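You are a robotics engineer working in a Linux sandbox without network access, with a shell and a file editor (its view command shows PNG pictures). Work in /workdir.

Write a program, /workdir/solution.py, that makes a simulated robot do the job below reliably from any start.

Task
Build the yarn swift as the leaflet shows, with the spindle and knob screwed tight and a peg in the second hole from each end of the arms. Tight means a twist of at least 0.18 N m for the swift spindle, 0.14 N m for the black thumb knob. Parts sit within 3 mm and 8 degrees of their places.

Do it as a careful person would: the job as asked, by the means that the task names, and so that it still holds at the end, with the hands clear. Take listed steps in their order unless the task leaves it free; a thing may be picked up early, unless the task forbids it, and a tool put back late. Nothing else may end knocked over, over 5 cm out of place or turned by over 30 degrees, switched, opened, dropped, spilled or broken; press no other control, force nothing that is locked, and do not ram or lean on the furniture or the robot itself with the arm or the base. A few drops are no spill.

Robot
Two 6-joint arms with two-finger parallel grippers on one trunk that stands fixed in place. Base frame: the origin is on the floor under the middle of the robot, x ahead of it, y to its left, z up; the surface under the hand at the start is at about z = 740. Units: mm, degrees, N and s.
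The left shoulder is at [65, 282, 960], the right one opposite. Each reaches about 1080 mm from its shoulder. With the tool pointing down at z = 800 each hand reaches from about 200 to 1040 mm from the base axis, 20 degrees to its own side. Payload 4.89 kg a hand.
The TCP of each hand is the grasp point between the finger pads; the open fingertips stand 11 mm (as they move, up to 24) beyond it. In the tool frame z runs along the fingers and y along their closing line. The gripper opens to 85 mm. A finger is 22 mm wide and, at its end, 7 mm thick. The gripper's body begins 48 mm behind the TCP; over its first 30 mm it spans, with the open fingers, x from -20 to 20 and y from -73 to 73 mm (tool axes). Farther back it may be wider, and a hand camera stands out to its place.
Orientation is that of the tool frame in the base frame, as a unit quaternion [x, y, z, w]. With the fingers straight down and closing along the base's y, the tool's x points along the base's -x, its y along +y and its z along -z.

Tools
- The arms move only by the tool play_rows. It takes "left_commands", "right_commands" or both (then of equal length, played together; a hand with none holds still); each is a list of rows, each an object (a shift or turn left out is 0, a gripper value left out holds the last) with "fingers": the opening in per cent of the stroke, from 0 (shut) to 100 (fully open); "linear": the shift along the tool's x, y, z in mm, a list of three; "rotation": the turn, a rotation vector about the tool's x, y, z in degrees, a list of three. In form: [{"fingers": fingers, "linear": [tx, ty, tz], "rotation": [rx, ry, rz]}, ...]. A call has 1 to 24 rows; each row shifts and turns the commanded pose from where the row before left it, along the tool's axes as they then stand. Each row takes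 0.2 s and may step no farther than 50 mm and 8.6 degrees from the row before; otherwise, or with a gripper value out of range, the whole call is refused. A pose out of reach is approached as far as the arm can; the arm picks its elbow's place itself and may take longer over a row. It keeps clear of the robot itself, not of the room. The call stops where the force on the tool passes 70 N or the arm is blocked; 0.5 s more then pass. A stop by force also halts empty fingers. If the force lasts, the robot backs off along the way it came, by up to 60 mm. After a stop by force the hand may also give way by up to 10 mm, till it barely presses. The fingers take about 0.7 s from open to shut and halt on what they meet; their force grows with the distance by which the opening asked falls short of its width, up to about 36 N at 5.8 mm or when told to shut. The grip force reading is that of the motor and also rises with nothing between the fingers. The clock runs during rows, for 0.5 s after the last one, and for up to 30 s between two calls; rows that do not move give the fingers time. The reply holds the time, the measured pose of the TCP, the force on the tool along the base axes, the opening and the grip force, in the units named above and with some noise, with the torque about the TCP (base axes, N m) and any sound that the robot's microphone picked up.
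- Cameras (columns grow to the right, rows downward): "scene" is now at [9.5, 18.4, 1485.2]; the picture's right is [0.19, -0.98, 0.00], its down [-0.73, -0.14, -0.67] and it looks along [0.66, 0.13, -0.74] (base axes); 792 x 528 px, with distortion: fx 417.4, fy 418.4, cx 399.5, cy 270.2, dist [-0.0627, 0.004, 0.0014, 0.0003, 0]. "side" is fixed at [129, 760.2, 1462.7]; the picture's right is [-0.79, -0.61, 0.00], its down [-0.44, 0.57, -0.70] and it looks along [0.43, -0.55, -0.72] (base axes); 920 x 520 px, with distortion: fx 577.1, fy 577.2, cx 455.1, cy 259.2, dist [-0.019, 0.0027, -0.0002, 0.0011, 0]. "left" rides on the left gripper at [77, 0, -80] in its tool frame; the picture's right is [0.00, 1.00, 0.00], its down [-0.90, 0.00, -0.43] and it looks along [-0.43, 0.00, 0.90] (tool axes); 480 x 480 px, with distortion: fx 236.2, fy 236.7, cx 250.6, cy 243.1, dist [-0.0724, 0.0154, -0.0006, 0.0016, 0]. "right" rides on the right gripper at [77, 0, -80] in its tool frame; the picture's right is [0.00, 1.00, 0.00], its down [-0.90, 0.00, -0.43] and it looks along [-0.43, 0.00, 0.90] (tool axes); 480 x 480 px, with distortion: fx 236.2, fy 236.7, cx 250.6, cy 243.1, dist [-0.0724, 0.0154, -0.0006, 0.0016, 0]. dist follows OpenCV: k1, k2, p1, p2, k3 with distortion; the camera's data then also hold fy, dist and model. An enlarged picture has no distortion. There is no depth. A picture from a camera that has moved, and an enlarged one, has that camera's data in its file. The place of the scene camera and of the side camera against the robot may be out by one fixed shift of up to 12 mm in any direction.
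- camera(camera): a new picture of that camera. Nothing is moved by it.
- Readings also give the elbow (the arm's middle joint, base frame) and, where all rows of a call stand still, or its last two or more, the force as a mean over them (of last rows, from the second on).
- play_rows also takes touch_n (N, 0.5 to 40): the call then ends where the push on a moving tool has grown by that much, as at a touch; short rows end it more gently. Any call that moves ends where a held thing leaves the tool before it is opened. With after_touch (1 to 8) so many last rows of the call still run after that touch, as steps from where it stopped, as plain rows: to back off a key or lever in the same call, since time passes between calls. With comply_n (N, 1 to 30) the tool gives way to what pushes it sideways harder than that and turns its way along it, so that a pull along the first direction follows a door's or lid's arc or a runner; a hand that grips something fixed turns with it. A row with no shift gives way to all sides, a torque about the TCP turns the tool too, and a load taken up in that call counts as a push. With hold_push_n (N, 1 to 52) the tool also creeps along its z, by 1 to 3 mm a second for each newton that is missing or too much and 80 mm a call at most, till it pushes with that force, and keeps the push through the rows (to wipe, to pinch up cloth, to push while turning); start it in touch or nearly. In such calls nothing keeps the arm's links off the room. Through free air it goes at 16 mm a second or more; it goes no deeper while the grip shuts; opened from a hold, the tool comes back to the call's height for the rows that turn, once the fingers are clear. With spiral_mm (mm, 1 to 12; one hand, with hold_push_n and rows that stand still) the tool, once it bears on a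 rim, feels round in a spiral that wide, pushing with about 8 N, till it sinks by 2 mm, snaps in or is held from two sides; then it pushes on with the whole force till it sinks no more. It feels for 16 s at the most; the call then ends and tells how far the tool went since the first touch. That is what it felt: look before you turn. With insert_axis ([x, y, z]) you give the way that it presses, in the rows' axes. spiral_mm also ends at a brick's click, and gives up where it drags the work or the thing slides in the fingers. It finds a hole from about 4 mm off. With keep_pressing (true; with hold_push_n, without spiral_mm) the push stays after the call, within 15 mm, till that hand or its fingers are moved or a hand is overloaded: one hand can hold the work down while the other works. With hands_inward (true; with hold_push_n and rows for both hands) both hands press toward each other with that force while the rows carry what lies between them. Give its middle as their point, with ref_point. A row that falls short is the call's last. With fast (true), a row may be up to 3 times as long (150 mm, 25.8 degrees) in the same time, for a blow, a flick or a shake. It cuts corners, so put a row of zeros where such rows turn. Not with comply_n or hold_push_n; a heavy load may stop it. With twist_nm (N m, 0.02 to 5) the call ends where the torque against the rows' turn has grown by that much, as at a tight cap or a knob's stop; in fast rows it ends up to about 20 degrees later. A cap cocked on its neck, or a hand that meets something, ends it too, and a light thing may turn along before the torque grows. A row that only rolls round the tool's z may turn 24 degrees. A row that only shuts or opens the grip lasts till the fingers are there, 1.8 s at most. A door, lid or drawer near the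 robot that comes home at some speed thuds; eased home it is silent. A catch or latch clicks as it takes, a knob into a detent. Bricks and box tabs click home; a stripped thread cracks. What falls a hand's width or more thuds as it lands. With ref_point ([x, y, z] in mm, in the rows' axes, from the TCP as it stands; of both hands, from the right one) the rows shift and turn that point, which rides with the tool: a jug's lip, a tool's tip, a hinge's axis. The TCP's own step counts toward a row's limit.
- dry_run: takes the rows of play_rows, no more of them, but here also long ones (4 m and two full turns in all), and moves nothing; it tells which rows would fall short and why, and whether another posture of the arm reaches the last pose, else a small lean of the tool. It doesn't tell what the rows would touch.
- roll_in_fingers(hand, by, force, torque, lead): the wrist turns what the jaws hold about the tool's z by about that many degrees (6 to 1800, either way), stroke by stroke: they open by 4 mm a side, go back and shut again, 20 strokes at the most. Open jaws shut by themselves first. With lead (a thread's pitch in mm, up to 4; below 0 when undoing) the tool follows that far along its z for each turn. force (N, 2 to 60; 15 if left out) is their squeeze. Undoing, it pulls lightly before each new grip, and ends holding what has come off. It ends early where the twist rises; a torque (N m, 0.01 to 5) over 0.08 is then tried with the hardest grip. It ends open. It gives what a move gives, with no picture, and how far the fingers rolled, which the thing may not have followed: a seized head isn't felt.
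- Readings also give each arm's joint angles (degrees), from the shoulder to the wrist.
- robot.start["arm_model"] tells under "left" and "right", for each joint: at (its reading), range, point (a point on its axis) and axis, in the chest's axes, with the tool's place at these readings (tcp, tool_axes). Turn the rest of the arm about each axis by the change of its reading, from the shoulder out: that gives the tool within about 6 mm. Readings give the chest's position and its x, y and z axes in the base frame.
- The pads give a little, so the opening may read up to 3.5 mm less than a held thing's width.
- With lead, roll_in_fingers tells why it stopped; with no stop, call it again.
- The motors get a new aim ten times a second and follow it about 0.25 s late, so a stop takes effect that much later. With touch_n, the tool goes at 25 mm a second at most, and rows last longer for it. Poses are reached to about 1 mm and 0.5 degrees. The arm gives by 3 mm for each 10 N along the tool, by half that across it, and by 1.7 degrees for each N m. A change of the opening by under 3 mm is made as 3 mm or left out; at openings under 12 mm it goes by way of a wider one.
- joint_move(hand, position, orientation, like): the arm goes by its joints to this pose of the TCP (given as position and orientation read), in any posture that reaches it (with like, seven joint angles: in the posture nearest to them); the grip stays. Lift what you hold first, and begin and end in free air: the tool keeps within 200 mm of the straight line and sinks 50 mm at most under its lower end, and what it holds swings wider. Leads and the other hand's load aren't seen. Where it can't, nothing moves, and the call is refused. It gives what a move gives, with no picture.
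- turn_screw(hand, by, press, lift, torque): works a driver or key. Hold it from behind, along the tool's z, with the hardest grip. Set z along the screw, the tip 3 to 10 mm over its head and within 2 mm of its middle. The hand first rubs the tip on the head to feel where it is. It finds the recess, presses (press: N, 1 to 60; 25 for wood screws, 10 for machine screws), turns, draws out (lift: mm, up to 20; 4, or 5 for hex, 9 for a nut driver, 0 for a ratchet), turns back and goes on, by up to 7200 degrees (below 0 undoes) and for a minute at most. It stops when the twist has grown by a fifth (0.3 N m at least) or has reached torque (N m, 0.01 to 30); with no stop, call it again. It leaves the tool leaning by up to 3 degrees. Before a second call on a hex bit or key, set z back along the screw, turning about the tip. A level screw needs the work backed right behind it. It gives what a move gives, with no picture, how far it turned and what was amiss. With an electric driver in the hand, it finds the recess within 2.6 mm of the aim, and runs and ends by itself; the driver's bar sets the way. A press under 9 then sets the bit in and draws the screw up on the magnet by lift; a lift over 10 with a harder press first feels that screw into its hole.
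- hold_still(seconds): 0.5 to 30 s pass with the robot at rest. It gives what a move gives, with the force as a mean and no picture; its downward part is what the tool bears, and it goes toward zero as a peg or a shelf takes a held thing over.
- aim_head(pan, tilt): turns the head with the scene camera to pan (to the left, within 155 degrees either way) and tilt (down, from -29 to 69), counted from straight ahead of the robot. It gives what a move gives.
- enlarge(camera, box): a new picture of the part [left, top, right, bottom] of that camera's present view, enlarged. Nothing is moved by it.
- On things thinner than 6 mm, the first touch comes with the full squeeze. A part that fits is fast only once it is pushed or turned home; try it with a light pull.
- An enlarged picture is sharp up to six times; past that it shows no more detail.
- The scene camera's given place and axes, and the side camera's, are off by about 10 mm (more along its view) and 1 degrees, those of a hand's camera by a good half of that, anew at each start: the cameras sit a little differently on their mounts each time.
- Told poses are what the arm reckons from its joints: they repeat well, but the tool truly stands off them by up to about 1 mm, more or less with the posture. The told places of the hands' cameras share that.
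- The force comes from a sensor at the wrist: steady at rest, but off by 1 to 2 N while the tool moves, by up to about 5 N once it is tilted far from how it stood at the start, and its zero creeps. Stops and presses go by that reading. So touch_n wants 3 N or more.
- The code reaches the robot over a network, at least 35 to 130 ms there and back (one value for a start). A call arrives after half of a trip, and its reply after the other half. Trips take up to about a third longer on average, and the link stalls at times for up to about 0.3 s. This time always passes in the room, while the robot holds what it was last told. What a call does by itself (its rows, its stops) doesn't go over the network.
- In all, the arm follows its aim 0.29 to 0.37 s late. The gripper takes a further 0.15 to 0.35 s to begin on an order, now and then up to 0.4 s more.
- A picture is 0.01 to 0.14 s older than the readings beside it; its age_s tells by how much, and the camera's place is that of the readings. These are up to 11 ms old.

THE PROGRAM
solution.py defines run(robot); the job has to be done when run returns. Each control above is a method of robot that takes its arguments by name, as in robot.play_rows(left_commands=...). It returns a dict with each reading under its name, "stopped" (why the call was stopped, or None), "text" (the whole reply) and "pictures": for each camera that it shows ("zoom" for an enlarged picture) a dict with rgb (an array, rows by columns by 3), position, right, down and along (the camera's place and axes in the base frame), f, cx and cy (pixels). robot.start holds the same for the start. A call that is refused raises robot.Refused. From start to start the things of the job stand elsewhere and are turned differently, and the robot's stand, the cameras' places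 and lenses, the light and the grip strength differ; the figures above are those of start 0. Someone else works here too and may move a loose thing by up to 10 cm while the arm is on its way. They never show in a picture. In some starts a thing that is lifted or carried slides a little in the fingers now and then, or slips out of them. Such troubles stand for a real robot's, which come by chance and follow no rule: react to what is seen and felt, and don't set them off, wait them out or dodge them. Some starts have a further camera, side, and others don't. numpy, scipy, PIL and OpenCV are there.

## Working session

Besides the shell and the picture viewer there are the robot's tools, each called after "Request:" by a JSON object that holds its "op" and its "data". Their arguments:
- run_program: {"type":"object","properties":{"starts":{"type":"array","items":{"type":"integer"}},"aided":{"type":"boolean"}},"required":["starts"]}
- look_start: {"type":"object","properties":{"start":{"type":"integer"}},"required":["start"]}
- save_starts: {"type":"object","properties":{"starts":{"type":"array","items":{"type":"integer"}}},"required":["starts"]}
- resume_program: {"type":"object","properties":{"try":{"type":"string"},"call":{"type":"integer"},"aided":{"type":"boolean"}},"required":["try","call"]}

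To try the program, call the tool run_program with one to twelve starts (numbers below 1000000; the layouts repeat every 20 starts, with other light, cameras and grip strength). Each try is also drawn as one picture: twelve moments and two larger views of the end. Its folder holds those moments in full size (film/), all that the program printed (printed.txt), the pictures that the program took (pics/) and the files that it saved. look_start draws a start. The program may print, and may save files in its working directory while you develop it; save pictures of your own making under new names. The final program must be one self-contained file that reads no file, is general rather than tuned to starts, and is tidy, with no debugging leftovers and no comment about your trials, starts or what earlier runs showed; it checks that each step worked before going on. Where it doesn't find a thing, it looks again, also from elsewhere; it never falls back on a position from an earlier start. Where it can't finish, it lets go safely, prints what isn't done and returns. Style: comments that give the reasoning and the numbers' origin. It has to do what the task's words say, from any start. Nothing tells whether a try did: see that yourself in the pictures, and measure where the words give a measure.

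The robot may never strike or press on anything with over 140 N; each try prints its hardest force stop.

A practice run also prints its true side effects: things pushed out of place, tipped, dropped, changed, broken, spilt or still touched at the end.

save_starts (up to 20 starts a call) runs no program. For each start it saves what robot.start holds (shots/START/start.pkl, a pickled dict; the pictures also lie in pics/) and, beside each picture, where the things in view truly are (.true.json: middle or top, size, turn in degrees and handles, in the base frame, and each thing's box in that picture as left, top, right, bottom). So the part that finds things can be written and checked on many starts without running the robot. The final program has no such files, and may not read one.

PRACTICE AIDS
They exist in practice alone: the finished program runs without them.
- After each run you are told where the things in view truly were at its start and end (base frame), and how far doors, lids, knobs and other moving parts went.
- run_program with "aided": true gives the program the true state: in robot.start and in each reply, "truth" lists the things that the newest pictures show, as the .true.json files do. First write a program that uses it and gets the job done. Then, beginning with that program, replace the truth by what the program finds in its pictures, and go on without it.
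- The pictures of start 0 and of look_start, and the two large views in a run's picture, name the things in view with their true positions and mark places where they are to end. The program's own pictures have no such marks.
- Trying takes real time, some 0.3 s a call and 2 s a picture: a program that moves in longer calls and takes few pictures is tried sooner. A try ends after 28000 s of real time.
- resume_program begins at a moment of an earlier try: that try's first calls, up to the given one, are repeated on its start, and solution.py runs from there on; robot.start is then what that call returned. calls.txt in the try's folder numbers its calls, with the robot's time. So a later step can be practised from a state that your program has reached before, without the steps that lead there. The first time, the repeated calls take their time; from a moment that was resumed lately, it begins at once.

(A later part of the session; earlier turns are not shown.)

```bash
cd /workdir && sed -n 300,580p src/f_job.py; cat src/z_debug.py
```

```text
            hand.go(grip(turned), 5.0)
            hand.play(hand.roll(STROKE_YAWS[0]) + [{}, {"fingers": 0}])
            if abs(hand.width - width) > 3:
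                raise Trouble(f"the {part.name} is not between the fingers")
            # Half a millimetre more than the thread's lead keeps about 2 N on it.
            hand.play([{"linear": [0, 0, 0.75 * pitch + 0.5]}])
            # A stop takes 0.3 s, so the last strokes are slow; one that comes
            # well before the seat can be there is only a jolt.
            last = turned > turns - 1.0
            for _ in range(3):
                stopped = hand.play(hand.roll(STROKE_YAWS[1], 11.5 if last else 23), twist_nm=0.07 if last else 0.12)
                stroke = (STROKE_YAWS[0] - yaw_of(hand.pose)) / 360
                seated = stopped and turned + stroke > turns - 0.15
                if seated or not stopped:
                    break
            turned += max(stroke, 0.3)
            hand.open(width + 12)
            if seated:
                break
        self.lift_off()

    def lift_off(self):
        """Raises the open right hand over the rod and turns it back."""
        hand = self.right
        hand.go(Pose(at_height(hand.pose.p, ROD_TOP + 55), hand.pose.R), 20.0)
        hand.go(Pose(hand.pose.p, downward(yaw_of(hand.pose))))
        hand.play(hand.roll(0.0))

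    def tighten(self, part):
        """Twists a seated screw tight while pressing the base down; returns the twist."""
        hand, thread, known = self.right, THREADS[part], self.built[part]
        if part is SPINDLE:
            # By its knurled collar; the hand leans so that the rod passes the palm.
            # The fingers' lower corners are then 3.5 mm over the feet.
            width, centre, pitch, inset, give = 25.2, known.points(Z * 36), -25, 6.5, 2.2
        else:
            width, centre, pitch, inset, give = 30, known.points(Z * 10), 0, 6.0, 3.0
        tool = backed(Pose(centre, downward(90, pitch)), reach(width) - inset)
        hand.open(width + 16)
        self.travel(hand, Pose(at_height(tool.p, ROD_TOP + 45), tool.R))
        hand.settle(tool.shifted(Z * 20))
        if hand.go(tool, 3.0, touch_n=6):
            raise Trouble(f"the fingers cannot get round the {part.name}")
        force, torque = np.mean([(hand.feel(), hand.torque) for _ in range(2)], axis=0)
        hand.shut()
        twists, best, total = [0.0], 0.0, 0.0
        # It ends at the aim; or if nothing resists; or once the fingers slip round,
        # whereby they creep down and would come to rub on what lies below.
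        while best < thread.aim and total < (66 if best > 0.09 else 24) and hand.pose.p[2] > tool.p[2] - give:
            missing = np.clip(thread.press - (hand.force - force)[2], -6, 8)
            # The arm yields 0.3 mm a newton along the tool and half that across it.
            press = {"linear": (np.array([0.15, 0.15, 0.3]) * (hand.pose.R.T @ (-Z * missing))).tolist()}
            angle = 0 if missing > 4 and len(twists) < 4 else 3 if max(twists[-2:]) > 0.1 else 6
            hand.play([press] + (hand.swing(centre, -angle) if angle else []) + [{}] * 3)
            lever = np.cross(hand.pose.p - centre, hand.force - force) / 1000
            twists.append(float((hand.torque - torque + lever)[2]))
            best, total = max(best, np.mean(twists[-2:])), total + angle
        hand.open(width + 16)
        self.lift_off()
        return best

    # ---- the leaflet's steps

    def lay_foot(self):
        """The notched foot goes to a clear place, notch up; it also serves to calibrate the cameras."""
        hand = self.left
        self.survey(self.right, (600, -250, TABLE + 440), SMALL)
        # The foot may lie on a board or on the table, so its height is in doubt at first.
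        self.retry(lambda: self.calibrate(hand, self.find(NOTCHED_FOOT), 6.0))
        self.find(NOTCHED_FOOT)
        site = self.retry(self.choose_site)

        def place():
            yaw = 45.0 if yaw_of(hand.pose) > 0 else -45.0
            # Across first and round afterward, so that its ends sweep over bare table.
            self.travel(hand, hand.pose.shifted((site - hand.load.p) * [1, 1, 0]))
            hand.measure_grip()
            self.set_down(hand, upright(site, yaw), yaw)

        def is_there():
            seated = self.is_seated(NOTCHED_FOOT, upright(site, 45.0 if hand.origin[1] > 0 else -45.0))
            if seated and np.linalg.norm(self.built[NOTCHED_FOOT].p - site) > 10:
                del self.built[NOTCHED_FOOT]
            return NOTCHED_FOOT in self.built

        self.attempt(NOTCHED_FOOT, place, is_there)
        for hand in (self.right, self.left):
            self.note(NOTCHED_FOOT, self.retry(lambda: self.calibrate(hand, self.built[NOTCHED_FOOT], 0.5)))

    def stack(self, part, below, along=None, across=0.0):
        """Sets a part onto the swift; a bar lies along or across the bar `along`."""
        def goal():
            return upright(at_height(self.built[below].p, SEATS[part]), self.built[along].yaw + across if along else 0)

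        def place():
            self.insert(part, below, goal, 0.0 if part.round else wrap(goal().yaw, 180))
            self.let_go(self.hand_for(part))

        self.attempt(part, place, lambda: self.is_seated(part, goal()))

    def screw_in(self, part, below):
        hand, thread = self.right, THREADS[part]

        def home():
            return upright(at_height(self.built[below].p, SEATS[part]))

        def place():
            nonlocal turns
            self.post()
            # The spindle is held square to the left camera; the knob so that a long stroke follows.
            self.insert(part, below, home, 0.0 if part is SPINDLE else 120.0)
            # The thread is started before letting go, by a short stroke if the hand is slanted.
            start = yaw_of(hand.pose)
            angle = -45 if hand.pose.tilt < 155 else STROKE_YAWS[1] - start
            hand.play(hand.swing(hand.load.p, angle, sink=0.5 - thread.pitch * angle / 240), twist_nm=0.3)
            turns = TURNS - (start - yaw_of(hand.pose)) / 360
            self.let_go(hand)
            self.lift_off()

        turns = TURNS
        self.attempt(part, place, lambda: self.is_seated(part, home().shifted(Z * turns * thread.pitch), slack=5.0))
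        self.note(part, upright(at_height(self.built[part].p, SEATS[part])))
        for tries in range(6):
            try:
                if turns:
                    self.run_down(part, turns)
                twist = self.tighten(part) if self.look_over(hand, part) else 0.0
                self.follow_feet()
                # Weak fingers slip before the aim; after a second go, a fifth to spare will do.
                if twist > (1.2 if tries else 1.6) * thread.needed and self.is_seated(part, home()):
                    print(f"the {part.name} is tight at {twist:.2f} N m")
                    return
                print(f"the {part.name} is not tight yet")
                turns = 0.0 if 0.12 < twist and not self.stuck else 0.2
            except Trouble as trouble:
                print(f"{trouble}; trying again")
                self.recover(hand)
                turns = min(turns, 2.0)
            self.built.setdefault(part, home())
            self.stuck = None
            self.look_over(hand, part)
        raise GiveUp(f"the {part.name} does not come tight")

    def look_over_arms(self):
        """Measures the cross of arms, which turns freely; only their colours tell the two apart."""
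        if not self.look_over(self.right, DARK_ARM):
            raise GiveUp("the arms are no longer in their place")
        view, seen = self.right.view(), self.built[DARK_ARM]

        def likeness(yaw):
            return sum(colour_match(arm, view, seen.p[None], turn(Z * (yaw + across))[None])[0]
                       for arm, across in ((DARK_ARM, 0), (PALE_ARM, 90)))

        yaw = max((seen.yaw, seen.yaw + 90), key=likeness)
        for arm, across in ((DARK_ARM, 0), (PALE_ARM, 90)):
            self.built[arm] = self.built[arm] @ upright((0, 0, 0), wrap(yaw + across - self.built[arm].yaw, 180))
            self.check(self.right, arm, 3, 3)
        self.pegs = {hole: self.hole(*hole) for hole in self.pegs}

    def square_arms(self):
        """Swings the arms back over the feet, as in the leaflet, if they have turned."""
        hand = self.right
        self.look_over_arms()
        for _ in range(3):
            arm = self.built[PALE_ARM]
            angle = wrap(self.built[NOTCHED_FOOT].yaw - arm.yaw, 180)
            if abs(angle) < (5 if self.pegs else 3):
                return
            # 55 mm out and with the camera over the knob, the hand clears both knob and pegs.
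            ends = [arm @ upright((0, 0, 0), spin) for spin in (0, 90, 180, 270)]
            end = min(ends, key=lambda pose: abs(wrap(pose.yaw + angle / 2 + 45)))
            tool = backed(Pose(end.points([55, 0, 5]), downward(end.yaw)), reach(PALE_ARM.width))
            hand.open(PALE_ARM.width + 16)
            self.travel(hand, tool.shifted(Z * 45))
            if not hand.go(tool, 4.0, touch_n=5):
                hand.shut()
                hand.play(hand.swing(arm.p, angle, step=2.0))
                hand.open(PALE_ARM.width + 16)
                for part in (PALE_ARM, DARK_ARM):
                    self.built[part] = self.built[part] @ upright((0, 0, 0), angle)
            hand.go(hand.pose.shifted(Z * 50))
            self.look_over_arms()

    def hole(self, arm, end):
        return upright(at_height(self.built[arm].points(X * end * SECOND_HOLE), SEATS[PEG]))

    def peg_is_in(self, arm, end):
        """Whether a peg stands down in that hole; if so, it is recorded.

        The left camera looks first; where something is in its way, the right one.
        """
        hole = self.pegs[arm, end] = self.hole(arm, end)
        self.post(hole.points(Z * 30))
        view = self.left.view(hole.points(Z * 65), 150)
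        pose, quality = fit(PEG, [view], hole.shifted(self.side_error), (7, 14, 0, 0, 0, 4),
                            Pose(hole.p, view.camera.R), effort=4000)
        if quality < 0.5 or abs(pose.p[2] - self.side_error[2] - hole.p[2]) > 2.5:
            pose, quality = fit(PEG, self.stereo(self.right, PEG, hole), hole, (12, 12, 16, 0, 0, 0), effort=5000)
            if quality < 0.45 or pose.p[2] - hole.p[2] > 3:
                self.stuck = pose if quality > 0.45 else None
                del self.pegs[arm, end]
        return (arm, end) in self.pegs

    def count_pegs(self):
        """Looks whether the pegs that have been set are still in their holes."""
        self.park(self.right)
        for hole in list(self.pegs):
            if not self.peg_is_in(*hole):
                print("a peg has come out of its hole")
                self.stuck, self.lost[PEG] = None, self.built[KNOB].p

    def set_peg(self, arm, end):
        hand = self.right
        # For a hole beyond the reach of an upright hand the fingers point outward.
        tool = Pose(self.hole(arm, end).p + Z * 125, downward())
        excess = np.linalg.norm(hand.overreach(tool))
        lean = min(np.degrees(excess / 200), 32.0)
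        yaw = heading(tool.p - hand.base) if excess else 0.0

        def place():
            self.insert_peg(arm, end, yaw)
            self.let_go(hand)

        def is_there():
            if self.peg_is_in(arm, end):
                return True
            # Whatever upset this peg may have moved the arms and the other pegs.
            self.look_over_arms()
            self.count_pegs()
            return self.peg_is_in(arm, end)

        self.attempt(PEG, place, is_there, lean)

    def set_pegs(self):
        """The holes farthest from the pegs' board come first, so that no peg is passed over."""
        holes = [(arm, end) for arm in (PALE_ARM, DARK_ARM) for end in (1, -1)]
        self.square_arms()
        for _ in range(5):
            for hole in sorted(holes, key=lambda hole: -self.hole(*hole).p @ [0.3, 1, 0]):
                if hole not in self.pegs:
                    self.set_peg(*hole)
            self.square_arms()
            self.count_pegs()
            if len(self.pegs) == len(holes):
                return
        raise GiveUp("not all pegs stay in their holes")

    def steps(self):
        return [("lay the notched foot", self.lay_foot),
                ("fit the cross foot", lambda: self.stack(CROSS_FOOT, NOTCHED_FOOT, NOTCHED_FOOT, 90)),
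                ("screw in the spindle", lambda: self.screw_in(SPINDLE, CROSS_FOOT)),
                ("slide on the spacer", lambda: self.stack(SPACER, SPINDLE)),
                ("slide on the nylon ring", lambda: self.stack(RING, SPACER)),
                ("slide on the pale arm", lambda: self.stack(PALE_ARM, RING, NOTCHED_FOOT)),
                ("fit the dark arm", lambda: self.stack(DARK_ARM, PALE_ARM, PALE_ARM, 90)),
                ("slide on the washer", lambda: self.stack(WASHER, DARK_ARM)),
                ("screw on the knob", lambda: self.screw_in(KNOB, WASHER)),
                ("set the four pegs", self.set_pegs)]


def run(robot):
    builder = Builder(robot)
    steps = builder.steps()
    for number, (name, step) in enumerate(steps):
        try:
            step()
            print(f"done: {name}")
        except (GiveUp, Trouble, robot.Refused) as reason:
            print(f"stopped, because {reason}")
            print("not done: " + "; ".join(later[0] for later in steps[number:]))
            break
    for hand in (builder.right, builder.left):
        try:
            builder.recover(hand)
            builder.park(hand)
        except (Trouble, robot.Refused) as reason:
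            print(f"the {hand.side} hand stays where it is, because {reason}")


# ---- practice-only instrumentation
import pickle, time, traceback, sys, os
np.set_printoptions(precision=1,suppress=True,linewidth=200)
LOG=open('log.txt','w'); NOW={'t':0,'calls':0,'n':0,'k':0}; FITS=open('fits00.pkl','wb')
def log(*a): 
    _print('%6.1f c%d'%(NOW['t'],NOW['calls']),*a,file=LOG,flush=True)
_print=print
def print(*a):
    log('>>>',*a)
    if not str(a[0]).startswith('done') or 'pegs' in a[0]: _print('%.0f'%NOW['t'],*a)
def pp(p): return '%s tilt %.1f yaw %.1f'%(p.p,p.tilt,p.yaw if p.tilt<45 else heading(p.axis))
_View=View.__init__
def _v(self,picture,mount):
    _View(self,picture,mount); self.raw={k:v for k,v in picture.items() if k!='rgb'}; self.call=NOW['calls']; self.truth=NOW.get('truth',[])
View.__init__=_v
_correct=View.correct
def _c(self,mount): _correct(self,mount); self.mount=np.array(mount)
View.correct=_c
TRUE={'notched foot':'notched','cross foot':'cross','pale arm':'pale','dark arm':'dark','spacer':'spacer','nylon ring':'ring','brass washer':'washer','thumb knob':'knob','spindle':'spindle','peg':'peg'}
def err(part,pose):
    A=NOW.get('truth',[]); get=lambda k:[t for t in A if k in t['name'].split()]
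    if part in (ROD_TIP,FOOT_HOLE,PEG_HOLE):
        P=[np.array(t['centre']) for t in get('spindle' if part is ROD_TIP else 'notched')] if part is not PEG_HOLE else [t['centre']+turn(Z*t['yaw'])@X*s*128 for t in get('pale')+get('dark') for s in (1,-1)]
        return '| ERR %s'%min(((pose.p-p)[:2] for p in P),key=np.linalg.norm) if P else ''
    h={'peg':106,'spindle':108}.get(part.name,part.height)
    c=pose.points(Z*h/2); T=get(TRUE.get(part.name,'#'))
    if not T: return ''
    t=min(T,key=lambda t:np.linalg.norm(c-t['centre']))
    return '| ERR %s tilt %s'%(c-t['centre'],t['tilt'])+('' if part.round else ' dyaw %.1f'%wrap(pose.yaw-t['yaw'],180))
def dump(**d):
    global FITS
    if FITS.tell()>25e6: NOW['k']+=1; FITS=open('fits%02d.pkl'%NOW['k'],'wb')
    pickle.dump(d,FITS); FITS.flush()
def pack(v): return (v.raw,v.mount,v.call,cv2.imencode('.jpg',v.rgb.astype(np.uint8),[1,97,cv2.IMWRITE_JPEG_SAMPLING_FACTOR,cv2.IMWRITE_JPEG_SAMPLING_FACTOR_444])[1])
_fit=fit
def fit(part,views,guess,spread,frame=None,effort=2500):
    pose,q=_fit(part,views,guess,spread,frame,effort); who=sys._getframe(1).f_code.co_name
    if who not in('spot','calibrate'):
        NOW['n']+=1
        log('  fit#%d'%NOW['n'],who,part.name,'q %.2f'%q,pp(pose),'d',pose.p-guess.p,err(part,pose))
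        name=[k+e for k,v in list(globals().items()) if isinstance(v,(Bar,Round)) for e,m in (('',v),('.bare',v.bare)) if m is part] or [part.name.upper()+'.lower_end(42)']
        dump(n=NOW['n'],who=who,part=name[0],views=[pack(v) for v in views],cams=[tuple(v.camera) for v in views],guess=tuple(guess),spread=spread,frame=frame and tuple(frame),pose=tuple(pose),q=q,effort=effort,truth=views[-1].truth)
    return pose,q
_spot=spot
def spot(part,view,level,spread,lying=False,count=4):
    r=_spot(part,view,level,spread,lying,count); log('    spot',part.name,'lying' if lying else '%.0f'%level,['%.2f@%.0f,%.0f'%(m,*middle(part,p).p[:2]) for m,p in r[:5] if m>0.15]); return r
def wrap_method(cls,name,after):
    f=getattr(cls,name)
    def g(self,*a,**k):
        r=f(self,*a,**k); after(self,r,*a,**k); return r
    setattr(cls,name,g)
def _play(h,r,rows,**o):
    if 'twist_nm' in o or r or len(rows)<7 and rows[-1]=={} and rows[0]!={}: log('      ',h.side[0],o,'STOP' if r else '','p',h.pose.p,'yaw %.1f'%yaw_of(h.pose),'F',h.force,'Tz %.2f w %.1f'%(h.torque[2],h.width))
wrap_method(Hand,'play',_play)
def _survey(b,r,h,p,parts): NOW['n']+=1; log('  survey#%d'%NOW['n'],h.side,h.pose.p); dump(n=NOW['n'],who='survey',views=[pack(r[0])],truth=r[0].truth)
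wrap_method(Bench,'survey',_survey)
wrap_method(Hand,'land',lambda h,r,p:(NOW.update(aim=p),log('       land off',h.load.p-p)))
wrap_method(Hand,'lower',lambda h,r,z,step,**o:log('       lower %.1f off'%z,h.load.p-at_height(NOW['aim'],z),'STOP' if r else '',h.force))
wrap_method(Hand,'feel',lambda h,r:log('       feel',r))
wrap_method(Hand,'shut',lambda h,r:log('  shut w',h.width,h.pose.p))
wrap_method(Builder,'follow_feet',lambda b,r:log('  yaws',[(k,t['yaw']) for k in ('notched','pale','spindle','knob') for t in NOW.get('truth',[]) if k in t['name'].split()]))
wrap_method(Bench,'calibrate',lambda b,r,h,f,d:log('  mount',h.side,np.round(h.mount,2).tolist(),pp(r)))
wrap_method(Bench,'plan_grasp',lambda b,r,h,part,pose,g:log('  no grasp',h.side,part.name,pp(pose)) if r is None else log('  grasp',h.side,part.name,pp(pose),'tool yaw %.0f lean %.0f'%(yaw_of(r[0]),180-r[0].tilt),'open',r[1],'clear %.1f'%clearance(r[0],hand_boxes(r[1]),b.obstacles(but=pose))))
wrap_method(Hand,'measure_grip',lambda h,r:log('  held',h.held.p,'axis',h.held.R[:2,2]*57.3))
wrap_method(Builder,'watch',lambda b,r,*a:log('  held',b.right.held.p,'axis',b.right.held.R[:2,2]*57.3))
wrap_method(Builder,'choose_site',lambda b,r:log('  site',r))
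wrap_method(Bench,'clear_place',lambda b,r,h:log('  clear place',r))
class Counted:
    def __init__(s,r): s.r=r; s.start=r.start; s.Refused=r.Refused
    def __getattr__(s,n):
        def f(**k):
            r=getattr(s.r,n)(**k); NOW['calls']+=1; NOW['t']=r.get('t',NOW['t'])
            if r.get('truth'): NOW['truth']=r['truth']
            if r.get('stopped') and 'as was asked' not in r['stopped'] and 'torque grew' not in r['stopped']: log('  STOPPED',r['stopped'][:200])
            extra=[l for l in r['text'].split('\n') if n=='play_rows' and not l.startswith(('left','right','t:','chest','head','stopped'))]
            if extra: log('  TEXT',[e[:200] for e in extra])
            return r
        return f
START=int(os.getcwd().split('start')[-1]) if 'start' in os.getcwd() else -1
_run=run
def run(robot):
    t0=time.time(); c0=time.process_time()
    try: _run(Counted(robot))
    except Exception: log(traceback.format_exc()); raise
    finally: log('real',time.time()-t0,'cpu',time.process_time()-c0)
```

```bash
cd /workdir; cat dev/fv.py; cat dev/q3_body.py; cat dev/xl.py; cat build.sh xp.sh; ls runs | tail -8
```

```text
015: peg 1.8mm off catches on chamfer (2.5 in), tilts arm 3deg with only 1N, then snaps -> other pegs ejected. Plan: precise aim + release at mouth so it drops in.
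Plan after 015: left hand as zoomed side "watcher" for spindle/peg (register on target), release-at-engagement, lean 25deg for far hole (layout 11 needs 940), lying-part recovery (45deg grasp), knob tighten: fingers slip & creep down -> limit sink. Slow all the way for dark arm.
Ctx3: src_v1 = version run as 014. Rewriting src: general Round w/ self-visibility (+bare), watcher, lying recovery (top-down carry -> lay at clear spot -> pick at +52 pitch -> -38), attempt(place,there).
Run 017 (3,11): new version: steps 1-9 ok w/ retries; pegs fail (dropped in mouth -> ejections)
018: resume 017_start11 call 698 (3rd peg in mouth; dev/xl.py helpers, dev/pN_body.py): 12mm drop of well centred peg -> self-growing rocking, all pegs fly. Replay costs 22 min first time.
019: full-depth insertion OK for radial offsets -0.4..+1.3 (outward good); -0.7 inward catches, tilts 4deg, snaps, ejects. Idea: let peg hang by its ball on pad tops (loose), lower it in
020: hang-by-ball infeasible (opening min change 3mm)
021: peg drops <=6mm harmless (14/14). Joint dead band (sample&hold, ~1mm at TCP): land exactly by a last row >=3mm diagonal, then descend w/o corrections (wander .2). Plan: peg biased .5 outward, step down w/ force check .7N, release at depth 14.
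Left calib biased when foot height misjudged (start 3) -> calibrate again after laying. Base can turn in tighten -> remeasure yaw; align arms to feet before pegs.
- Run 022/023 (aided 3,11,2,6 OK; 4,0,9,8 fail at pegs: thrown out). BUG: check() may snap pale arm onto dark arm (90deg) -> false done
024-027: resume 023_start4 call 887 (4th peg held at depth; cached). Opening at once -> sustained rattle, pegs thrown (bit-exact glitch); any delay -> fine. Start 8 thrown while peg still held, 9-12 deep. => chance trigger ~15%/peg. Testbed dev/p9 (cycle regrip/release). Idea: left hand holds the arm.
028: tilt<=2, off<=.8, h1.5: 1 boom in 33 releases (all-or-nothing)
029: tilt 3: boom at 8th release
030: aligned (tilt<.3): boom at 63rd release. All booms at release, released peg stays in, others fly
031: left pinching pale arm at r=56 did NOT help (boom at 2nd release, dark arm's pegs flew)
018 re-read: ONE peg alone sustains rattle (lateral, ~15 rad/s), arms calm once it is out. Next: V2 cage release (open to ~18.5 first), V1 no drop
032: cage release (17.5 first), tilt 3: boom at 17th
034: single peg booms too (bench() in xl.py goes on after booms). tilt3: h1.5 7/24, h0.3 2/23, mostly tilt about world y. Pegs thrown on table = 'side effects none' so recovery counts
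035: tilt<=1,h .3-1.5: 0/150 booms; pressing (h<0) 2/50. => make real tilt <=1deg, never press
ROOT CAUSE: measure_grip false closing-plane tilt (ball vs black links) -> real tilt 1.5-2deg. Fix: lower_end fit in zoomed front view (y,rx) + side (x,z,ry); drop force check (noise .3N), use sag of neighbour hole
from vt import *
import re
np.set_printoptions(precision=1,suppress=True,linewidth=160)
def fits(run):
    out={}; import glob
    for fn in sorted(glob.glob(f'/workdir/runs/{run}/fits*.pkl')):
        f=open(fn,'rb')
        while True:
            try: d=pickle.load(f)
            except Exception: break
            out[d['n']]=d
    for l in open(f'/workdir/runs/{run}/log.txt'):
        m=re.search(r'fit#(\d+).*ERR \[(.*?)\] tilt (\d+)',l)
        if m and int(m[1]) in out: out[int(m[1])]['err']=np.array([float(x) for x in m[2].split()]); out[int(m[1])]['ttilt']=int(m[3])
    return out
def views(d):
    V=[View(dict(raw,rgb=cv2.imdecode(png,1)),mount) for raw,mount,call,png in d['views']]
    for v,c in zip(V,d.get('cams',[])): v.camera=Pose(*c)
    return V
def part_of(d): return eval(d['part'])
def centre(d): return Pose(*d['pose']).points(Z*part_of(d).height/2)-d['err']
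def show(run,ns,cols=3,w=480,f='/tmp/a.png',crop=None):
    F=fits(run); grid(f,[draw(part_of(F[n]),v,Pose(*F[n]['pose']),crop) if 'pose' in F[n] else v.rgb.astype(np.uint8) for n in ns for v in views(F[n])],cols,w)
def _run(robot):
    b=full_swift(robot); R=b.right
    b.square_arms(); b.count_pegs(); holes=list(b.pegs)
    for k in range(16):
        arm,end=hole=holes[k%4]; pose=b.pegs.pop(hole); b.loose[PEG]=[pose]
        b.pick(R,PEG,pose,b.plan_grasp(R,PEG,pose,b.standing_grasps(PEG,pose,0)))
        b.insert_peg(arm,end,0.0); brief('HELD'); b.let_go(R); log('IN',b.peg_is_in(arm,end)); b.left.view(); brief('AFTER')
        if not sane(): break
        b.look_over_arms()
        if k==7:
            b.built[NOTCHED_FOOT]=b.built[NOTCHED_FOOT]@upright((0,0,0),14); b.square_arms(); b.count_pegs()

# ---- experiment helpers
MOUNTS={11:([5.77,-5.3,-11.25,-0.09,-0.28,0.69],[2.0,0.14,-4.01,-0.53,-0.14,-0.01]),3:([4.76,7.15,4.64,0.13,-0.03,0.53],[-5.25,-0.6,5.3,-0.38,-0.31,-0.37])}
MOUNTS.update({4: ([2.77, -4.42, -12.0, 0.14, -0.03, 0.1], [-6.22, -1.76, 1.27, 0.85, 0.19, -1.07]), 0: ([5.6, -2.39, -0.71, 0.08, 0.16, -0.18], [2.51, 1.9, 1.42, -0.22, 0.22, 0.09]), 8: ([8.1, 2.52, -0.26, -0.59, -0.41, 0.52], [-0.8, -0.79, 4.7, 0.08, -0.18, -0.57]), 9: ([1.13, 5.06, 5.75, -0.47, -0.22, 0.12], [-2.3, -8.97, 19.26, -0.11, -0.54, -0.21]), 2: ([1.39, -1.81, 0.2, -0.03, -0.39, 0.98], [-5.96, 2.87, -3.48, 0.49, -0.24, 0.18]), 6: ([-0.8, -0.04, -3.13, -0.2, 0.09, -0.31], [0.34, -3.4, 1.25, -0.46, 0.13, -0.44])})
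def setup(robot):
    b=Builder(robot); b.left.mount,b.right.mount=map(np.array,MOUNTS[START]); return b
def tr(tag=''):
    A=NOW.get('truth',[])
    s=' '.join('%s %s t%s y%s'%(k,[int(c) for c in t['centre']],int(t['tilt']),int(t['yaw'])) for k in ('notched','pale','dark','knob','peg') for t in A if k in t['name'].split())
    log(tag,s)
SHOT=[0]
def save(v,tag=''):
    SHOT[0]+=1; cv2.imwrite('x%03d.jpg'%SHOT[0],v.rgb[...,::-1].astype(np.uint8)); tr('x%03d %s'%(SHOT[0],tag))
def brief(tag=''):
    A=NOW.get('truth',[])
    s=' '.join('%s t%d y%d'%(k,t['tilt'],t['yaw']) for k in ('pale','dark') for t in A if k in t['name'].split())
    s+=' | '+' '.join('%s t%d'%([int(c) for c in t['centre']],t['tilt']) for t in A if 'peg' in t['name'] and t['centre'][1]>-200)
    log(tag,s)
def npegs(): return sum('peg' in t['name'] and t['centre'][2]>850 for t in NOW['truth'])
_log=log
def log(*a):
    if not str(a[0]).startswith('  '): _log(*a)
def sane():
    P=[t for t in NOW['truth'] if 'peg' in t['name']]
    return all(t['tilt']<4 and 864<t['centre'][2] for t in P)
class Lite(Hand):
    def __init__(s,robot,side,mount):
        s.robot,s.side=robot,side; s.outward=1 if side=='left' else -1; s.base=np.array([60.,420*s.outward,960.]); s.mount=np.array(mount); s.part=s.held=s.origin=None
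        s.read(robot.start); s.lens=None
    def glance(s): s.robot.enlarge(camera=s.side,box=[140,60,360,280])
def ball_box(L,p,size=60):
    v=View(L.robot.camera(camera='left')['pictures']['left'],L.mount) if L.lens is None else L.lens; L.lens=v
    u,w=v.project(np.array(p,float)); return [int(u-size/2),int(w-size/2),int(u+size/2),int(w+size/2)]
def film(L,box,n,pts):
    out=[]
    for k in range(n):
        v=View(L.robot.enlarge(camera='left',box=box)['pictures']['zoom'],L.mount); row=[]
        for p in pts:
            g=upright(p); pose,q=_fit(PEG,[v],g,(3,3,0,0,0,4),Pose(g.p,v.camera.R),effort=500)
            row.append(np.r_[pose.points(Z*97)-g.points(Z*97),q])
        out.append(np.concatenate(row))
    return np.array(out)
def pegs(): return [t for t in NOW['truth'] if 'peg' in t['name']]
def state(): return np.array([t['yaw'] for t in pegs()]+[t['yaw'] for t in NOW['truth'] if 'arm' in t['name'].split()])
def cycle_test(robot,n,choose,release,which=2,prepare=None):
    rng=np.random.default_rng(int(time.time())); L,R=Lite(robot,'left',MOUNTS[START][0]),Lite(robot,'right',MOUNTS[START][1])
    L.glance(); L.glance(); L.glance(); L.glance(); L.glance(); L.glance(); R.play([{"fingers":38}]); L.glance()
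    if not sane(): log('first release exploded'); return
    if prepare: prepare(L,R)
    for k in range(n):
        c=np.array(pegs()[which]['centre']); before=state()
        home=Pose(np.array([c[0]+0.8,c[1],883.]),downward())
        R.go(home,3.0); R.shut(); f0=R.force
        h,tilt,off=choose(rng); pivot=np.array([c[0],c[1],821.])
        T=turn(np.r_[tilt,0]); pose=Pose(pivot+T@(R.pose.p-pivot)+np.r_[off,h],T@R.pose.R)
        R.go(pose,1.0); f=R.force-f0; L.glance(); held=pegs()[which]; ok=sane()
        release(R); L.glance()
        d=wrap(state()-before) if len(state())==len(before) else 'x'
        log('%d h%.1f'%(k,h),'tilt',tilt,'off',off,'F',f,'held z%d t%d'%(held['centre'][2],held['tilt']),'d',d,'' if sane() else 'BOOM %s'%('after' if ok else 'while held'))
        if not sane(): return
def disc(rng,r): a=rng.uniform(0,7); return r*np.sqrt(rng.uniform())*np.array([np.cos(a),np.sin(a)])
def ring(rng,r): a=rng.uniform(0,7); return r*np.array([np.cos(a),np.sin(a)])

def scene_glance(L): L.glance=lambda:L.robot.camera(camera='scene')
def hold_arm(L,name,r,pitch=0,press=0,flip=0):
    T=[t for t in NOW['truth'] if name in t['name'].split() and 'arm' in t['name']][0]; yaw=T['yaw']
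    if np.sin(np.radians(yaw))<0: yaw=wrap(yaw+180)
    arm=upright(at_height(T['centre'],811),yaw)
    tool=backed(Pose(arm.points([r,0,4+11*abs(np.sin(np.radians(pitch)))]),downward(wrap(yaw+flip),pitch)),reach(34))
    L.open(50); L.go(Pose(at_height(tool.p,1000)+[0,120,0],tool.R)); L.go(Pose(at_height(tool.p,1000),tool.R)); L.go(tool.shifted(Z*30),20.); L.settle(tool.shifted(Z*25)); log('stop',L.go(tool,3.,touch_n=5),L.pose.p-tool.p)
    f=L.feel(); L.shut(); log('held',L.width,L.feel()-f)
    if press: L.go(L.pose.shifted(-Z*press),0.5); log('pressed',L.feel()-f)
    scene_glance(L); L.glance(); brief('holding')

def mine(R): 
    P=pegs(); return min(P,key=lambda t:np.linalg.norm((np.array(t['centre'])-R.pose.p)[:2])) if P else None
def bench(robot,n,conds,yaw=32,z=883.,fingers=32,seed=None):
    """conds: name -> f(rng,R,pivot) that poses the held peg and releases it. Goes on after booms."""
    rng=np.random.default_rng(seed or int(time.time())); L,R=Lite(robot,'left',MOUNTS[START][0]),Lite(robot,'right',MOUNTS[START][1]); NOW['L']=L
    for _ in range(6): L.glance()
    R.play([{"fingers":38}]); L.glance()
    R.play(R.roll(yaw)+[{"fingers":fingers}]); tally={k:[0,0] for k in conds}; names=list(conds)
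    for k in range(n):
        t=mine(R); c=np.array(t['centre'],float)
        if t['tilt']>4 or not 864<c[2]<869 or np.linalg.norm((c-R.pose.p)[:2])>25: log('lost',t['centre'],t['tilt']); break
        R.go(Pose(np.array([c[0]+0.8,c[1],z]),downward(yaw)),3.0); R.shut()
        name=names[k%len(names)]; n0=npegs()
        info=conds[name](rng,R,np.array([c[0],c[1],821.])); L.glance(); u=mine(R)
        boom=abs(wrap(u['yaw']-t['yaw']))>12 or u['tilt']>3 or u['centre'][2]>867
        tally[name][0]+=1; tally[name][1]+=boom
        log(k,name,info,'n',n0,'dyaw %d t%d z%d'%(wrap(u['yaw']-t['yaw']),u['tilt'],u['centre'][2]),'BOOM' if boom else '')
        for _ in range(8):
            if not boom: break
            R.shut(); R.robot.hold_still(seconds=3); L.glance(); t=mine(R)
            if R.width<10: break
            A=[a for a in NOW['truth'] if 'pale' in a['name'] and 'arm' in a['name']][0]
            hole=min((np.array(A['centre'])+turn(Z*A['yaw'])@X*s*128 for s in (1,-1)),key=lambda p:np.linalg.norm(p-R.pose.p))
            R.go(R.pose.shifted(Z*(867-t['centre'][2])),1.0)
            R.play([{"fingers":fingers}]); L.glance(); u=mine(R)
            boom=abs(wrap(u['yaw']-t['yaw']))>12 or u['tilt']>3 or u['centre'][2]>867
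            log('  '.strip()+'calm?',t['centre'],t['tilt'],'->',u['centre'],u['tilt'],'n',npegs(),boom)
    _print(tally); log(tally)
def posed(h,tilt,off=0.5,fingers=32):
    def f(g,R,pivot):
        t,o=ring(g,tilt),disc(g,off); T=turn(np.r_[t,0])
        R.go(Pose(pivot+T@(R.pose.p-pivot)+np.r_[o,h],T@R.pose.R),1.0); R.play([{"fingers":fingers}]); return '%s %s'%(t,o)
    return f

def from_truth(b):
    for k,part in (('notched',NOTCHED_FOOT),('cross',CROSS_FOOT),('spindle',SPINDLE),('spacer',SPACER),('ring',RING),('pale',PALE_ARM),('dark',DARK_ARM),('washer',WASHER),('knob',KNOB)):
        T=[t for t in NOW['truth'] if k in t['name'].split()] or [t for t in NOW['truth'] if 'pale' in t['name'].split()]
        b.built[part]=upright(at_height(T[0]['centre'],SEATS[part]),T[0]['yaw'])
    for h in [(a,e) for a in (PALE_ARM,DARK_ARM) for e in (1,-1)]: b.pegs[h]=b.hole(*h)
def full_swift(robot):
    global log
    log=_log
    b=setup(robot); b.working=b.right; b.right.play([{}]*4); b.right.open(32); b.right.go(b.right.pose.shifted(Z*90),20.); b.left.view(); from_truth(b); return b
cd /workdir/src; cat a_head.py b_parts.py c_vision.py d_hand.py e_bench.py f_job.py > ../solution.py
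[ "$1" = clean ] || cat z_debug.py >> ../solution.py
[ "$1" = clean ] || [ -z "$1" ] || cat ../dev/$1.py >> ../solution.py
python3 -m py_compile ../solution.py && wc -l ../solution.py
cd /workdir; cat dev/xl.py dev/$1_body.py > dev/$1.py; sh build.sh $1
030_start4
031_start4
032_start4
033_start4
034_start4
035_start4
036_start4
037_start4
```

```bash
cd /workdir && d=$(ls -d runs/037*); ls $d; grep -E "aim peg hole|lower|>>>|neighbour" $d/log.txt | cut -c1-170 | tail -90
```

```text
calls.txt
film
film.png
fits00.pkl
log.txt
pics
printed.txt
solution.py
1417.0 c171        lower 814.0 off [ 0.1  0.2 -0.2]  [ 0.2  0.8 -1.8]
1417.0 c172   fit#73 neighbour peg hole q 0.68 [709.8  78.1 829.7] tilt 0.0 yaw 32.4 d [-0. -0.  0.] | ERR [26.3 18.3]
1439.7 c195   fit#79 aim peg hole q 0.67 [466.5 -75.4 829. ] tilt 0.0 yaw 0.0 d [0.1 1.4 0. ] | ERR [0.  0.4]
1445.0 c201   fit#84 neighbour peg hole q 0.60 [492.5 -59.8 829. ] tilt 0.0 yaw 32.4 d [ 0.4  0.1 -0.6] | ERR [26. 16.]
1446.5 c202        lower 825.5 off [ 0.1 -0.  -0.5]  [-0.3  0.7 -1.1]
1446.5 c203   fit#85 neighbour peg hole q 0.59 [492.5 -59.8 828.9] tilt 0.0 yaw 32.4 d [ 0.   0.  -0.1] | ERR [26.1 16. ]
1447.9 c204        lower 818.0 off [-0.2  0.3 -0.5]  [-0.7  1.5 -1.7]
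1447.9 c205   fit#86 neighbour peg hole q 0.62 [492.4 -59.8 829.1] tilt 0.0 yaw 32.4 d [-0.1 -0.   0.1] | ERR [26. 16.]
1449.0 c206        lower 814.0 off [0.2 0.1 0.6]  [-0.7  1.4 -1.7]
1449.0 c207   fit#87 neighbour peg hole q 0.60 [492.5 -59.8 829. ] tilt 0.0 yaw 32.4 d [-0.  -0.   0.1] | ERR [26. 16.]
1471.0 c229   fit#93 aim peg hole q 0.51 [ 642.2 -116.5  829. ] tilt 0.0 yaw 0.0 d [-0.2  0.   0. ] | ERR [-0.6  0.1]
1476.5 c235   fit#98 neighbour peg hole q 0.50 [622.4 -88.8 830. ] tilt 0.0 yaw -58.1 d [ 0.  -0.   0.2] | ERR [-20.5  27.8]
1478.0 c236        lower 825.5 off [0.2 0.2 0.1]  [-0.7  1.3 -1.5]
1478.0 c237   fit#99 neighbour peg hole q 0.50 [622.3 -88.8 830.1] tilt 0.0 yaw -58.1 d [-0.1  0.   0.2] | ERR [-20.5  27.8]
1479.4 c238        lower 818.0 off [-0.3 -0.2 -0.6]  [-0.9  0.7 -1.4]
1479.4 c239   fit#100 neighbour peg hole q 0.51 [622.1 -88.8 830.1] tilt 0.0 yaw -58.1 d [-0.3  0.   0.2] | ERR [-20.7  27.8]
1480.5 c240        lower 814.0 off [0.9 0.1 0.5]  [-0.8  0.9 -1.6]
1480.5 c241   fit#101 neighbour peg hole q 0.49 [622.3 -88.8 830.1] tilt 0.0 yaw -58.1 d [-0.1  0.   0.2] | ERR [-20.5  27.8]
1502.7 c262   fit#107 aim peg hole q 0.72 [507.2 100.8 829. ] tilt 0.0 yaw 0.0 d [0.8 0.2 0. ] | ERR [0.1 0.3]
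1505.6 c266   fit#112 neighbour peg hole q 0.71 [488.3 128.4 829.4] tilt 0.0 yaw -58.1 d [ 0.8 -0.  -0.2] | ERR [-18.9  27.8]
1507.1 c267        lower 825.5 off [-0.1  0.2 -0.3]  [-0.8  1.4 -1.7]
1507.1 c268   fit#113 neighbour peg hole q 0.73 [488.3 128.4 829.4] tilt 0.0 yaw -58.1 d [ 0. -0. -0.] | ERR [-18.8  27.8]
1508.5 c269        lower 818.0 off [ 0.1 -0.   0.5]  [-0.2  0.8 -1.6]
1508.5 c270   fit#114 neighbour peg hole q 0.74 [488.4 128.4 829.3] tilt 0.0 yaw -58.1 d [ 0.1 -0.  -0.1] | ERR [-18.8  27.8]
1509.8 c271        lower 814.0 off [-0.2  0.2 -0.3]  [-0.4  0.9 -1.5]
1509.8 c272   fit#115 neighbour peg hole q 0.72 [488.3 128.4 829.3] tilt 0.0 yaw -58.1 d [ 0.  -0.  -0.2] | ERR [-18.8  27.8]
1556.7 c315   fit#131 aim peg hole q 0.79 [664.7  83.5 829. ] tilt 0.0 yaw 0.0 d [1.  0.3 0. ] | ERR [-0.9  1. ]
1566.4 c325   fit#136 neighbour peg hole q 0.75 [686.6 106.6 829.5] tilt 0.0 yaw 45.8 d [ 1.2 -0.  -0.1] | ERR [21.1 24.1]
1567.9 c326        lower 825.5 off [ 0.2  0.3 -0.1]  [-0.7  0.6 -1.5]
1567.9 c327   fit#137 neighbour peg hole q 0.74 [686.6 106.6 829.5] tilt 0.0 yaw 45.8 d [-0.  0.  0.] | ERR [21.1 24.1]
1569.2 c328        lower 818.0 off [-0.   0.5 -0.5]  [-0.6  0.9 -0.7]
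1569.2 c329   fit#138 neighbour peg hole q 0.74 [686.7 106.6 829.4] tilt 0.0 yaw 45.8 d [ 0.  -0.  -0.1] | ERR [21.2 24.1]
1570.3 c330        lower 814.0 off [0.2 0.3 0.4]  [-0.6  1.4 -1.1]
1570.3 c331   fit#139 neighbour peg hole q 0.75 [686.7 106.6 829.5] tilt 0.0 yaw 45.8 d [ 0. -0. -0.] | ERR [21.1 24.1]
1589.1 c350   fit#145 aim peg hole q 0.81 [485.3 -98.9 829. ] tilt 0.0 yaw 0.0 d [-0.2  1.3  0. ] | ERR [ 0.8 -0.4]
1595.4 c357   fit#150 neighbour peg hole q 0.62 [506.1 -76.9 829.5] tilt 0.0 yaw 45.8 d [-0.2  0.  -0.7] | ERR [21.6 21.6]
1596.9 c358        lower 825.5 off [-0.2  0.7 -0.2]  [-0.4  0.7 -1. ]
1596.9 c359   fit#151 neighbour peg hole q 0.61 [505.8 -76.9 829.4] tilt 0.0 yaw 45.8 d [-0.3  0.  -0.1] | ERR [21.3 21.6]
1598.3 c360        lower 818.0 off [-0.2  0.3  0.6]  [-0.1  1.4 -1.2]
1598.3 c361   fit#152 neighbour peg hole q 0.62 [505.8 -76.9 829.4] tilt 0.0 yaw 45.8 d [-0.3  0.  -0.1] | ERR [21.3 21.6]
1599.6 c362        lower 814.0 off [-0.2  0.5 -0.1]  [-0.5  1.2 -1.4]
1599.6 c363   fit#153 neighbour peg hole q 0.61 [505.8 -76.9 829.3] tilt 0.0 yaw 45.8 d [-0.3  0.  -0.2] | ERR [21.3 21.6]
1620.2 c384   fit#159 aim peg hole q 0.59 [668.1 -95.6 829. ] tilt 0.0 yaw 0.0 d [0.1 0.6 0. ] | ERR [-0.5 -0.4]
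1628.6 c393   fit#164 neighbour peg hole q 0.54 [641.6 -73.9 829.4] tilt 0.0 yaw -43.2 d [ 0.2 -0.  -0.3] | ERR [-27.   21.4]
1630.1 c394        lower 825.5 off [-0.2 -0.1 -0.4]  [ 0.4  0.4 -0.6]
1630.1 c395   fit#165 neighbour peg hole q 0.47 [641.6 -73.9 828.7] tilt 0.0 yaw -43.2 d [ 0.1 -0.  -0.8] | ERR [-27.   21.4]
1631.5 c396        lower 826.2 off [-0.3 -0.   0.2]  [ 0.   0.9 -1.3]
1631.5 c396 >>> the peg catches in its hole; trying again
1633.2 c397        lower 831.0 off [-0.2  0.1  0. ]  [-0.3  0.5 -1.5]
1634.5 c398        lower 843.0 off [-0.2 -0.1 -0.1]  [-0.2  0.8 -1.6]
1635.4 c400   fit#166 aim peg hole q 0.60 [667.9 -95.6 829. ] tilt 0.0 yaw 0.0 d [-0.   0.6  0. ] | ERR [-0.7 -0.3]
1640.7 c406   fit#171 neighbour peg hole q 0.54 [641.6 -73.9 829.3] tilt 0.0 yaw -43.2 d [ 0.  -0.  -0.5] | ERR [-27.1  21.4]
1642.3 c407        lower 825.5 off [-0.3 -0.1 -0.6]  [-0.3  1.1 -2.1]
1642.3 c408   fit#172 neighbour peg hole q 0.55 [641.4 -73.9 829.5] tilt 0.0 yaw -43.2 d [-0.2  0.   0.2] | ERR [-27.2  21.4]
1643.6 c409        lower 818.0 off [-0.2 -0.2 -0.2]  [-0.3  0.7 -1.1]
1643.6 c410   fit#173 neighbour peg hole q 0.53 [641.6 -73.9 829.5] tilt 0.0 yaw -43.2 d [ 0.  -0.   0.2] | ERR [-27.   21.4]
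1644.7 c411        lower 814.0 off [ 0.  -0.1  0.2]  [-0.2  0.8 -1.6]
1644.7 c412   fit#174 neighbour peg hole q 0.55 [641.3 -73.9 829.8] tilt 0.0 yaw -43.2 d [-0.2  0.   0.5] | ERR [-27.3  21.4]
1664.0 c432   fit#180 aim peg hole q 0.68 [482.2  80.5 829. ] tilt 0.0 yaw 0.0 d [1.  1.1 0. ] | ERR [0.8 1.2]
1669.3 c438   fit#185 neighbour peg hole q 0.68 [456.1 101.7 828.9] tilt 0.0 yaw -43.2 d [ 0.7 -0.  -0.9] | ERR [-25.3  22.4]
1670.8 c439        lower 825.5 off [ 0.3 -0.7 -0.6]  [-0.1  1.  -1.1]
1670.8 c440   fit#186 neighbour peg hole q 0.66 [456.1 101.7 829. ] tilt 0.0 yaw -43.2 d [ 0.  -0.   0.1] | ERR [-25.3  22.4]
1672.1 c441        lower 818.0 off [ 0.4 -0.6 -0. ]  [ 0.1  0.9 -1.6]
1672.1 c442   fit#187 neighbour peg hole q 0.62 [456.1 101.7 829. ] tilt 0.0 yaw -43.2 d [ 0.  -0.   0.1] | ERR [-25.2  22.4]
1673.2 c443        lower 814.0 off [ 0.1 -0.7  0.1]  [ 0.2  0.7 -1.9]
1673.2 c444   fit#188 neighbour peg hole q 0.62 [456.1 101.7 829. ] tilt 0.0 yaw -43.2 d [ 0.  -0.   0.1] | ERR [-25.2  22.4]
1694.4 c466   fit#194 aim peg hole q 0.79 [664.8  83.5 829. ] tilt 0.0 yaw 0.0 d [1.1 0.2 0. ] | ERR [-0.7  1. ]
1704.0 c476   fit#199 neighbour peg hole q 0.74 [686.5 106.7 829.6] tilt 0.0 yaw 45.7 d [ 1.2 -0.   0.1] | ERR [21.  24.2]
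1705.5 c477        lower 825.5 off [ 0.2 -0.4 -0.7]  [-0.3  0.4 -2. ]
1705.5 c478   fit#200 neighbour peg hole q 0.74 [686.6 106.7 829.6] tilt 0.0 yaw 45.7 d [ 0. -0. -0.] | ERR [21.  24.2]
1706.8 c479        lower 818.0 off [ 0.  -0.4  0. ]  [-0.2  0.5 -2.1]
1706.8 c480   fit#201 neighbour peg hole q 0.74 [686.6 106.7 829.6] tilt 0.0 yaw 45.7 d [ 0.1 -0.  -0.1] | ERR [21.1 24.2]
1707.9 c481        lower 814.0 off [ 0.6 -0.3  0.2]  [ 0.   1.  -1.8]
1707.9 c482   fit#202 neighbour peg hole q 0.74 [687.1 106.7 829.7] tilt 0.0 yaw 45.7 d [ 0.5 -0.   0.1] | ERR [21.6 24.2]
1728.3 c503   fit#208 aim peg hole q 0.81 [484.8 -98.2 829. ] tilt 0.0 yaw 0.0 d [-0.4  1.2  0. ] | ERR [0.3 0.3]
1736.8 c512   fit#213 neighbour peg hole q 0.63 [505.6 -76.3 829.5] tilt 0.0 yaw 45.5 d [-0.3  0.  -0.8] | ERR [21.1 22.2]
1738.3 c513        lower 825.5 off [-0.1  0.  -0.6]  [ 0.1  1.2 -1.4]
1738.3 c514   fit#214 neighbour peg hole q 0.62 [505.4 -76.3 829.4] tilt 0.0 yaw 45.5 d [-0.1  0.  -0.1] | ERR [21.  22.2]
1739.7 c515        lower 818.0 off [-0.  -0.1  0.5]  [ 0.1  0.5 -1.2]
1739.7 c516   fit#215 neighbour peg hole q 0.61 [505.4 -76.3 829.4] tilt 0.0 yaw 45.5 d [-0.1  0.  -0.1] | ERR [20.9 22.2]
1741.0 c517        lower 814.0 off [ 0.1 -0.   0.4]  [-0.2  0.7 -1.3]
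1741.0 c518   fit#216 neighbour peg hole q 0.62 [505.4 -76.3 829.4] tilt 0.0 yaw 45.5 d [-0.1  0.  -0.1] | ERR [20.9 22.2]
1762.1 c540   fit#222 aim peg hole q 0.60 [667.5 -96.2 829. ] tilt 0.0 yaw 0.0 d [0.2 0.5 0. ] | ERR [0.4 0.8]
1768.4 c547   fit#227 neighbour peg hole q 0.52 [641.  -74.2 829.5] tilt 0.0 yaw -43.6 d [ 0.3 -0.  -0.5] | ERR [-26.1  22.7]
1769.9 c548        lower 825.5 off [-0.2 -0.2 -0.1]  [ 0.6  0.3 -1. ]
1769.9 c549   fit#228 neighbour peg hole q 0.53 [641.2 -74.2 829.1] tilt 0.0 yaw -43.6 d [ 0.1 -0.  -0.4] | ERR [-25.9  22.7]
1771.2 c550        lower 818.0 off [-0.7 -0.5  0.1]  [ 0.1  0.3 -1.6]
1771.2 c551   fit#229 neighbour peg hole q 0.54 [641.  -74.2 831.9] tilt 0.0 yaw -43.6 d [-0.   0.   2.4] | ERR [-26.1  22.7]
1772.4 c552        lower 814.0 off [ 0.1 -0.2 -0.5]  [-0.2  0.6 -2. ]
1772.4 c553   fit#230 neighbour peg hole q 0.53 [639.2 -74.2 829.8] tilt 0.0 yaw -43.6 d [-1.8  0.   0.3] | ERR [-25.3  24.3]
```

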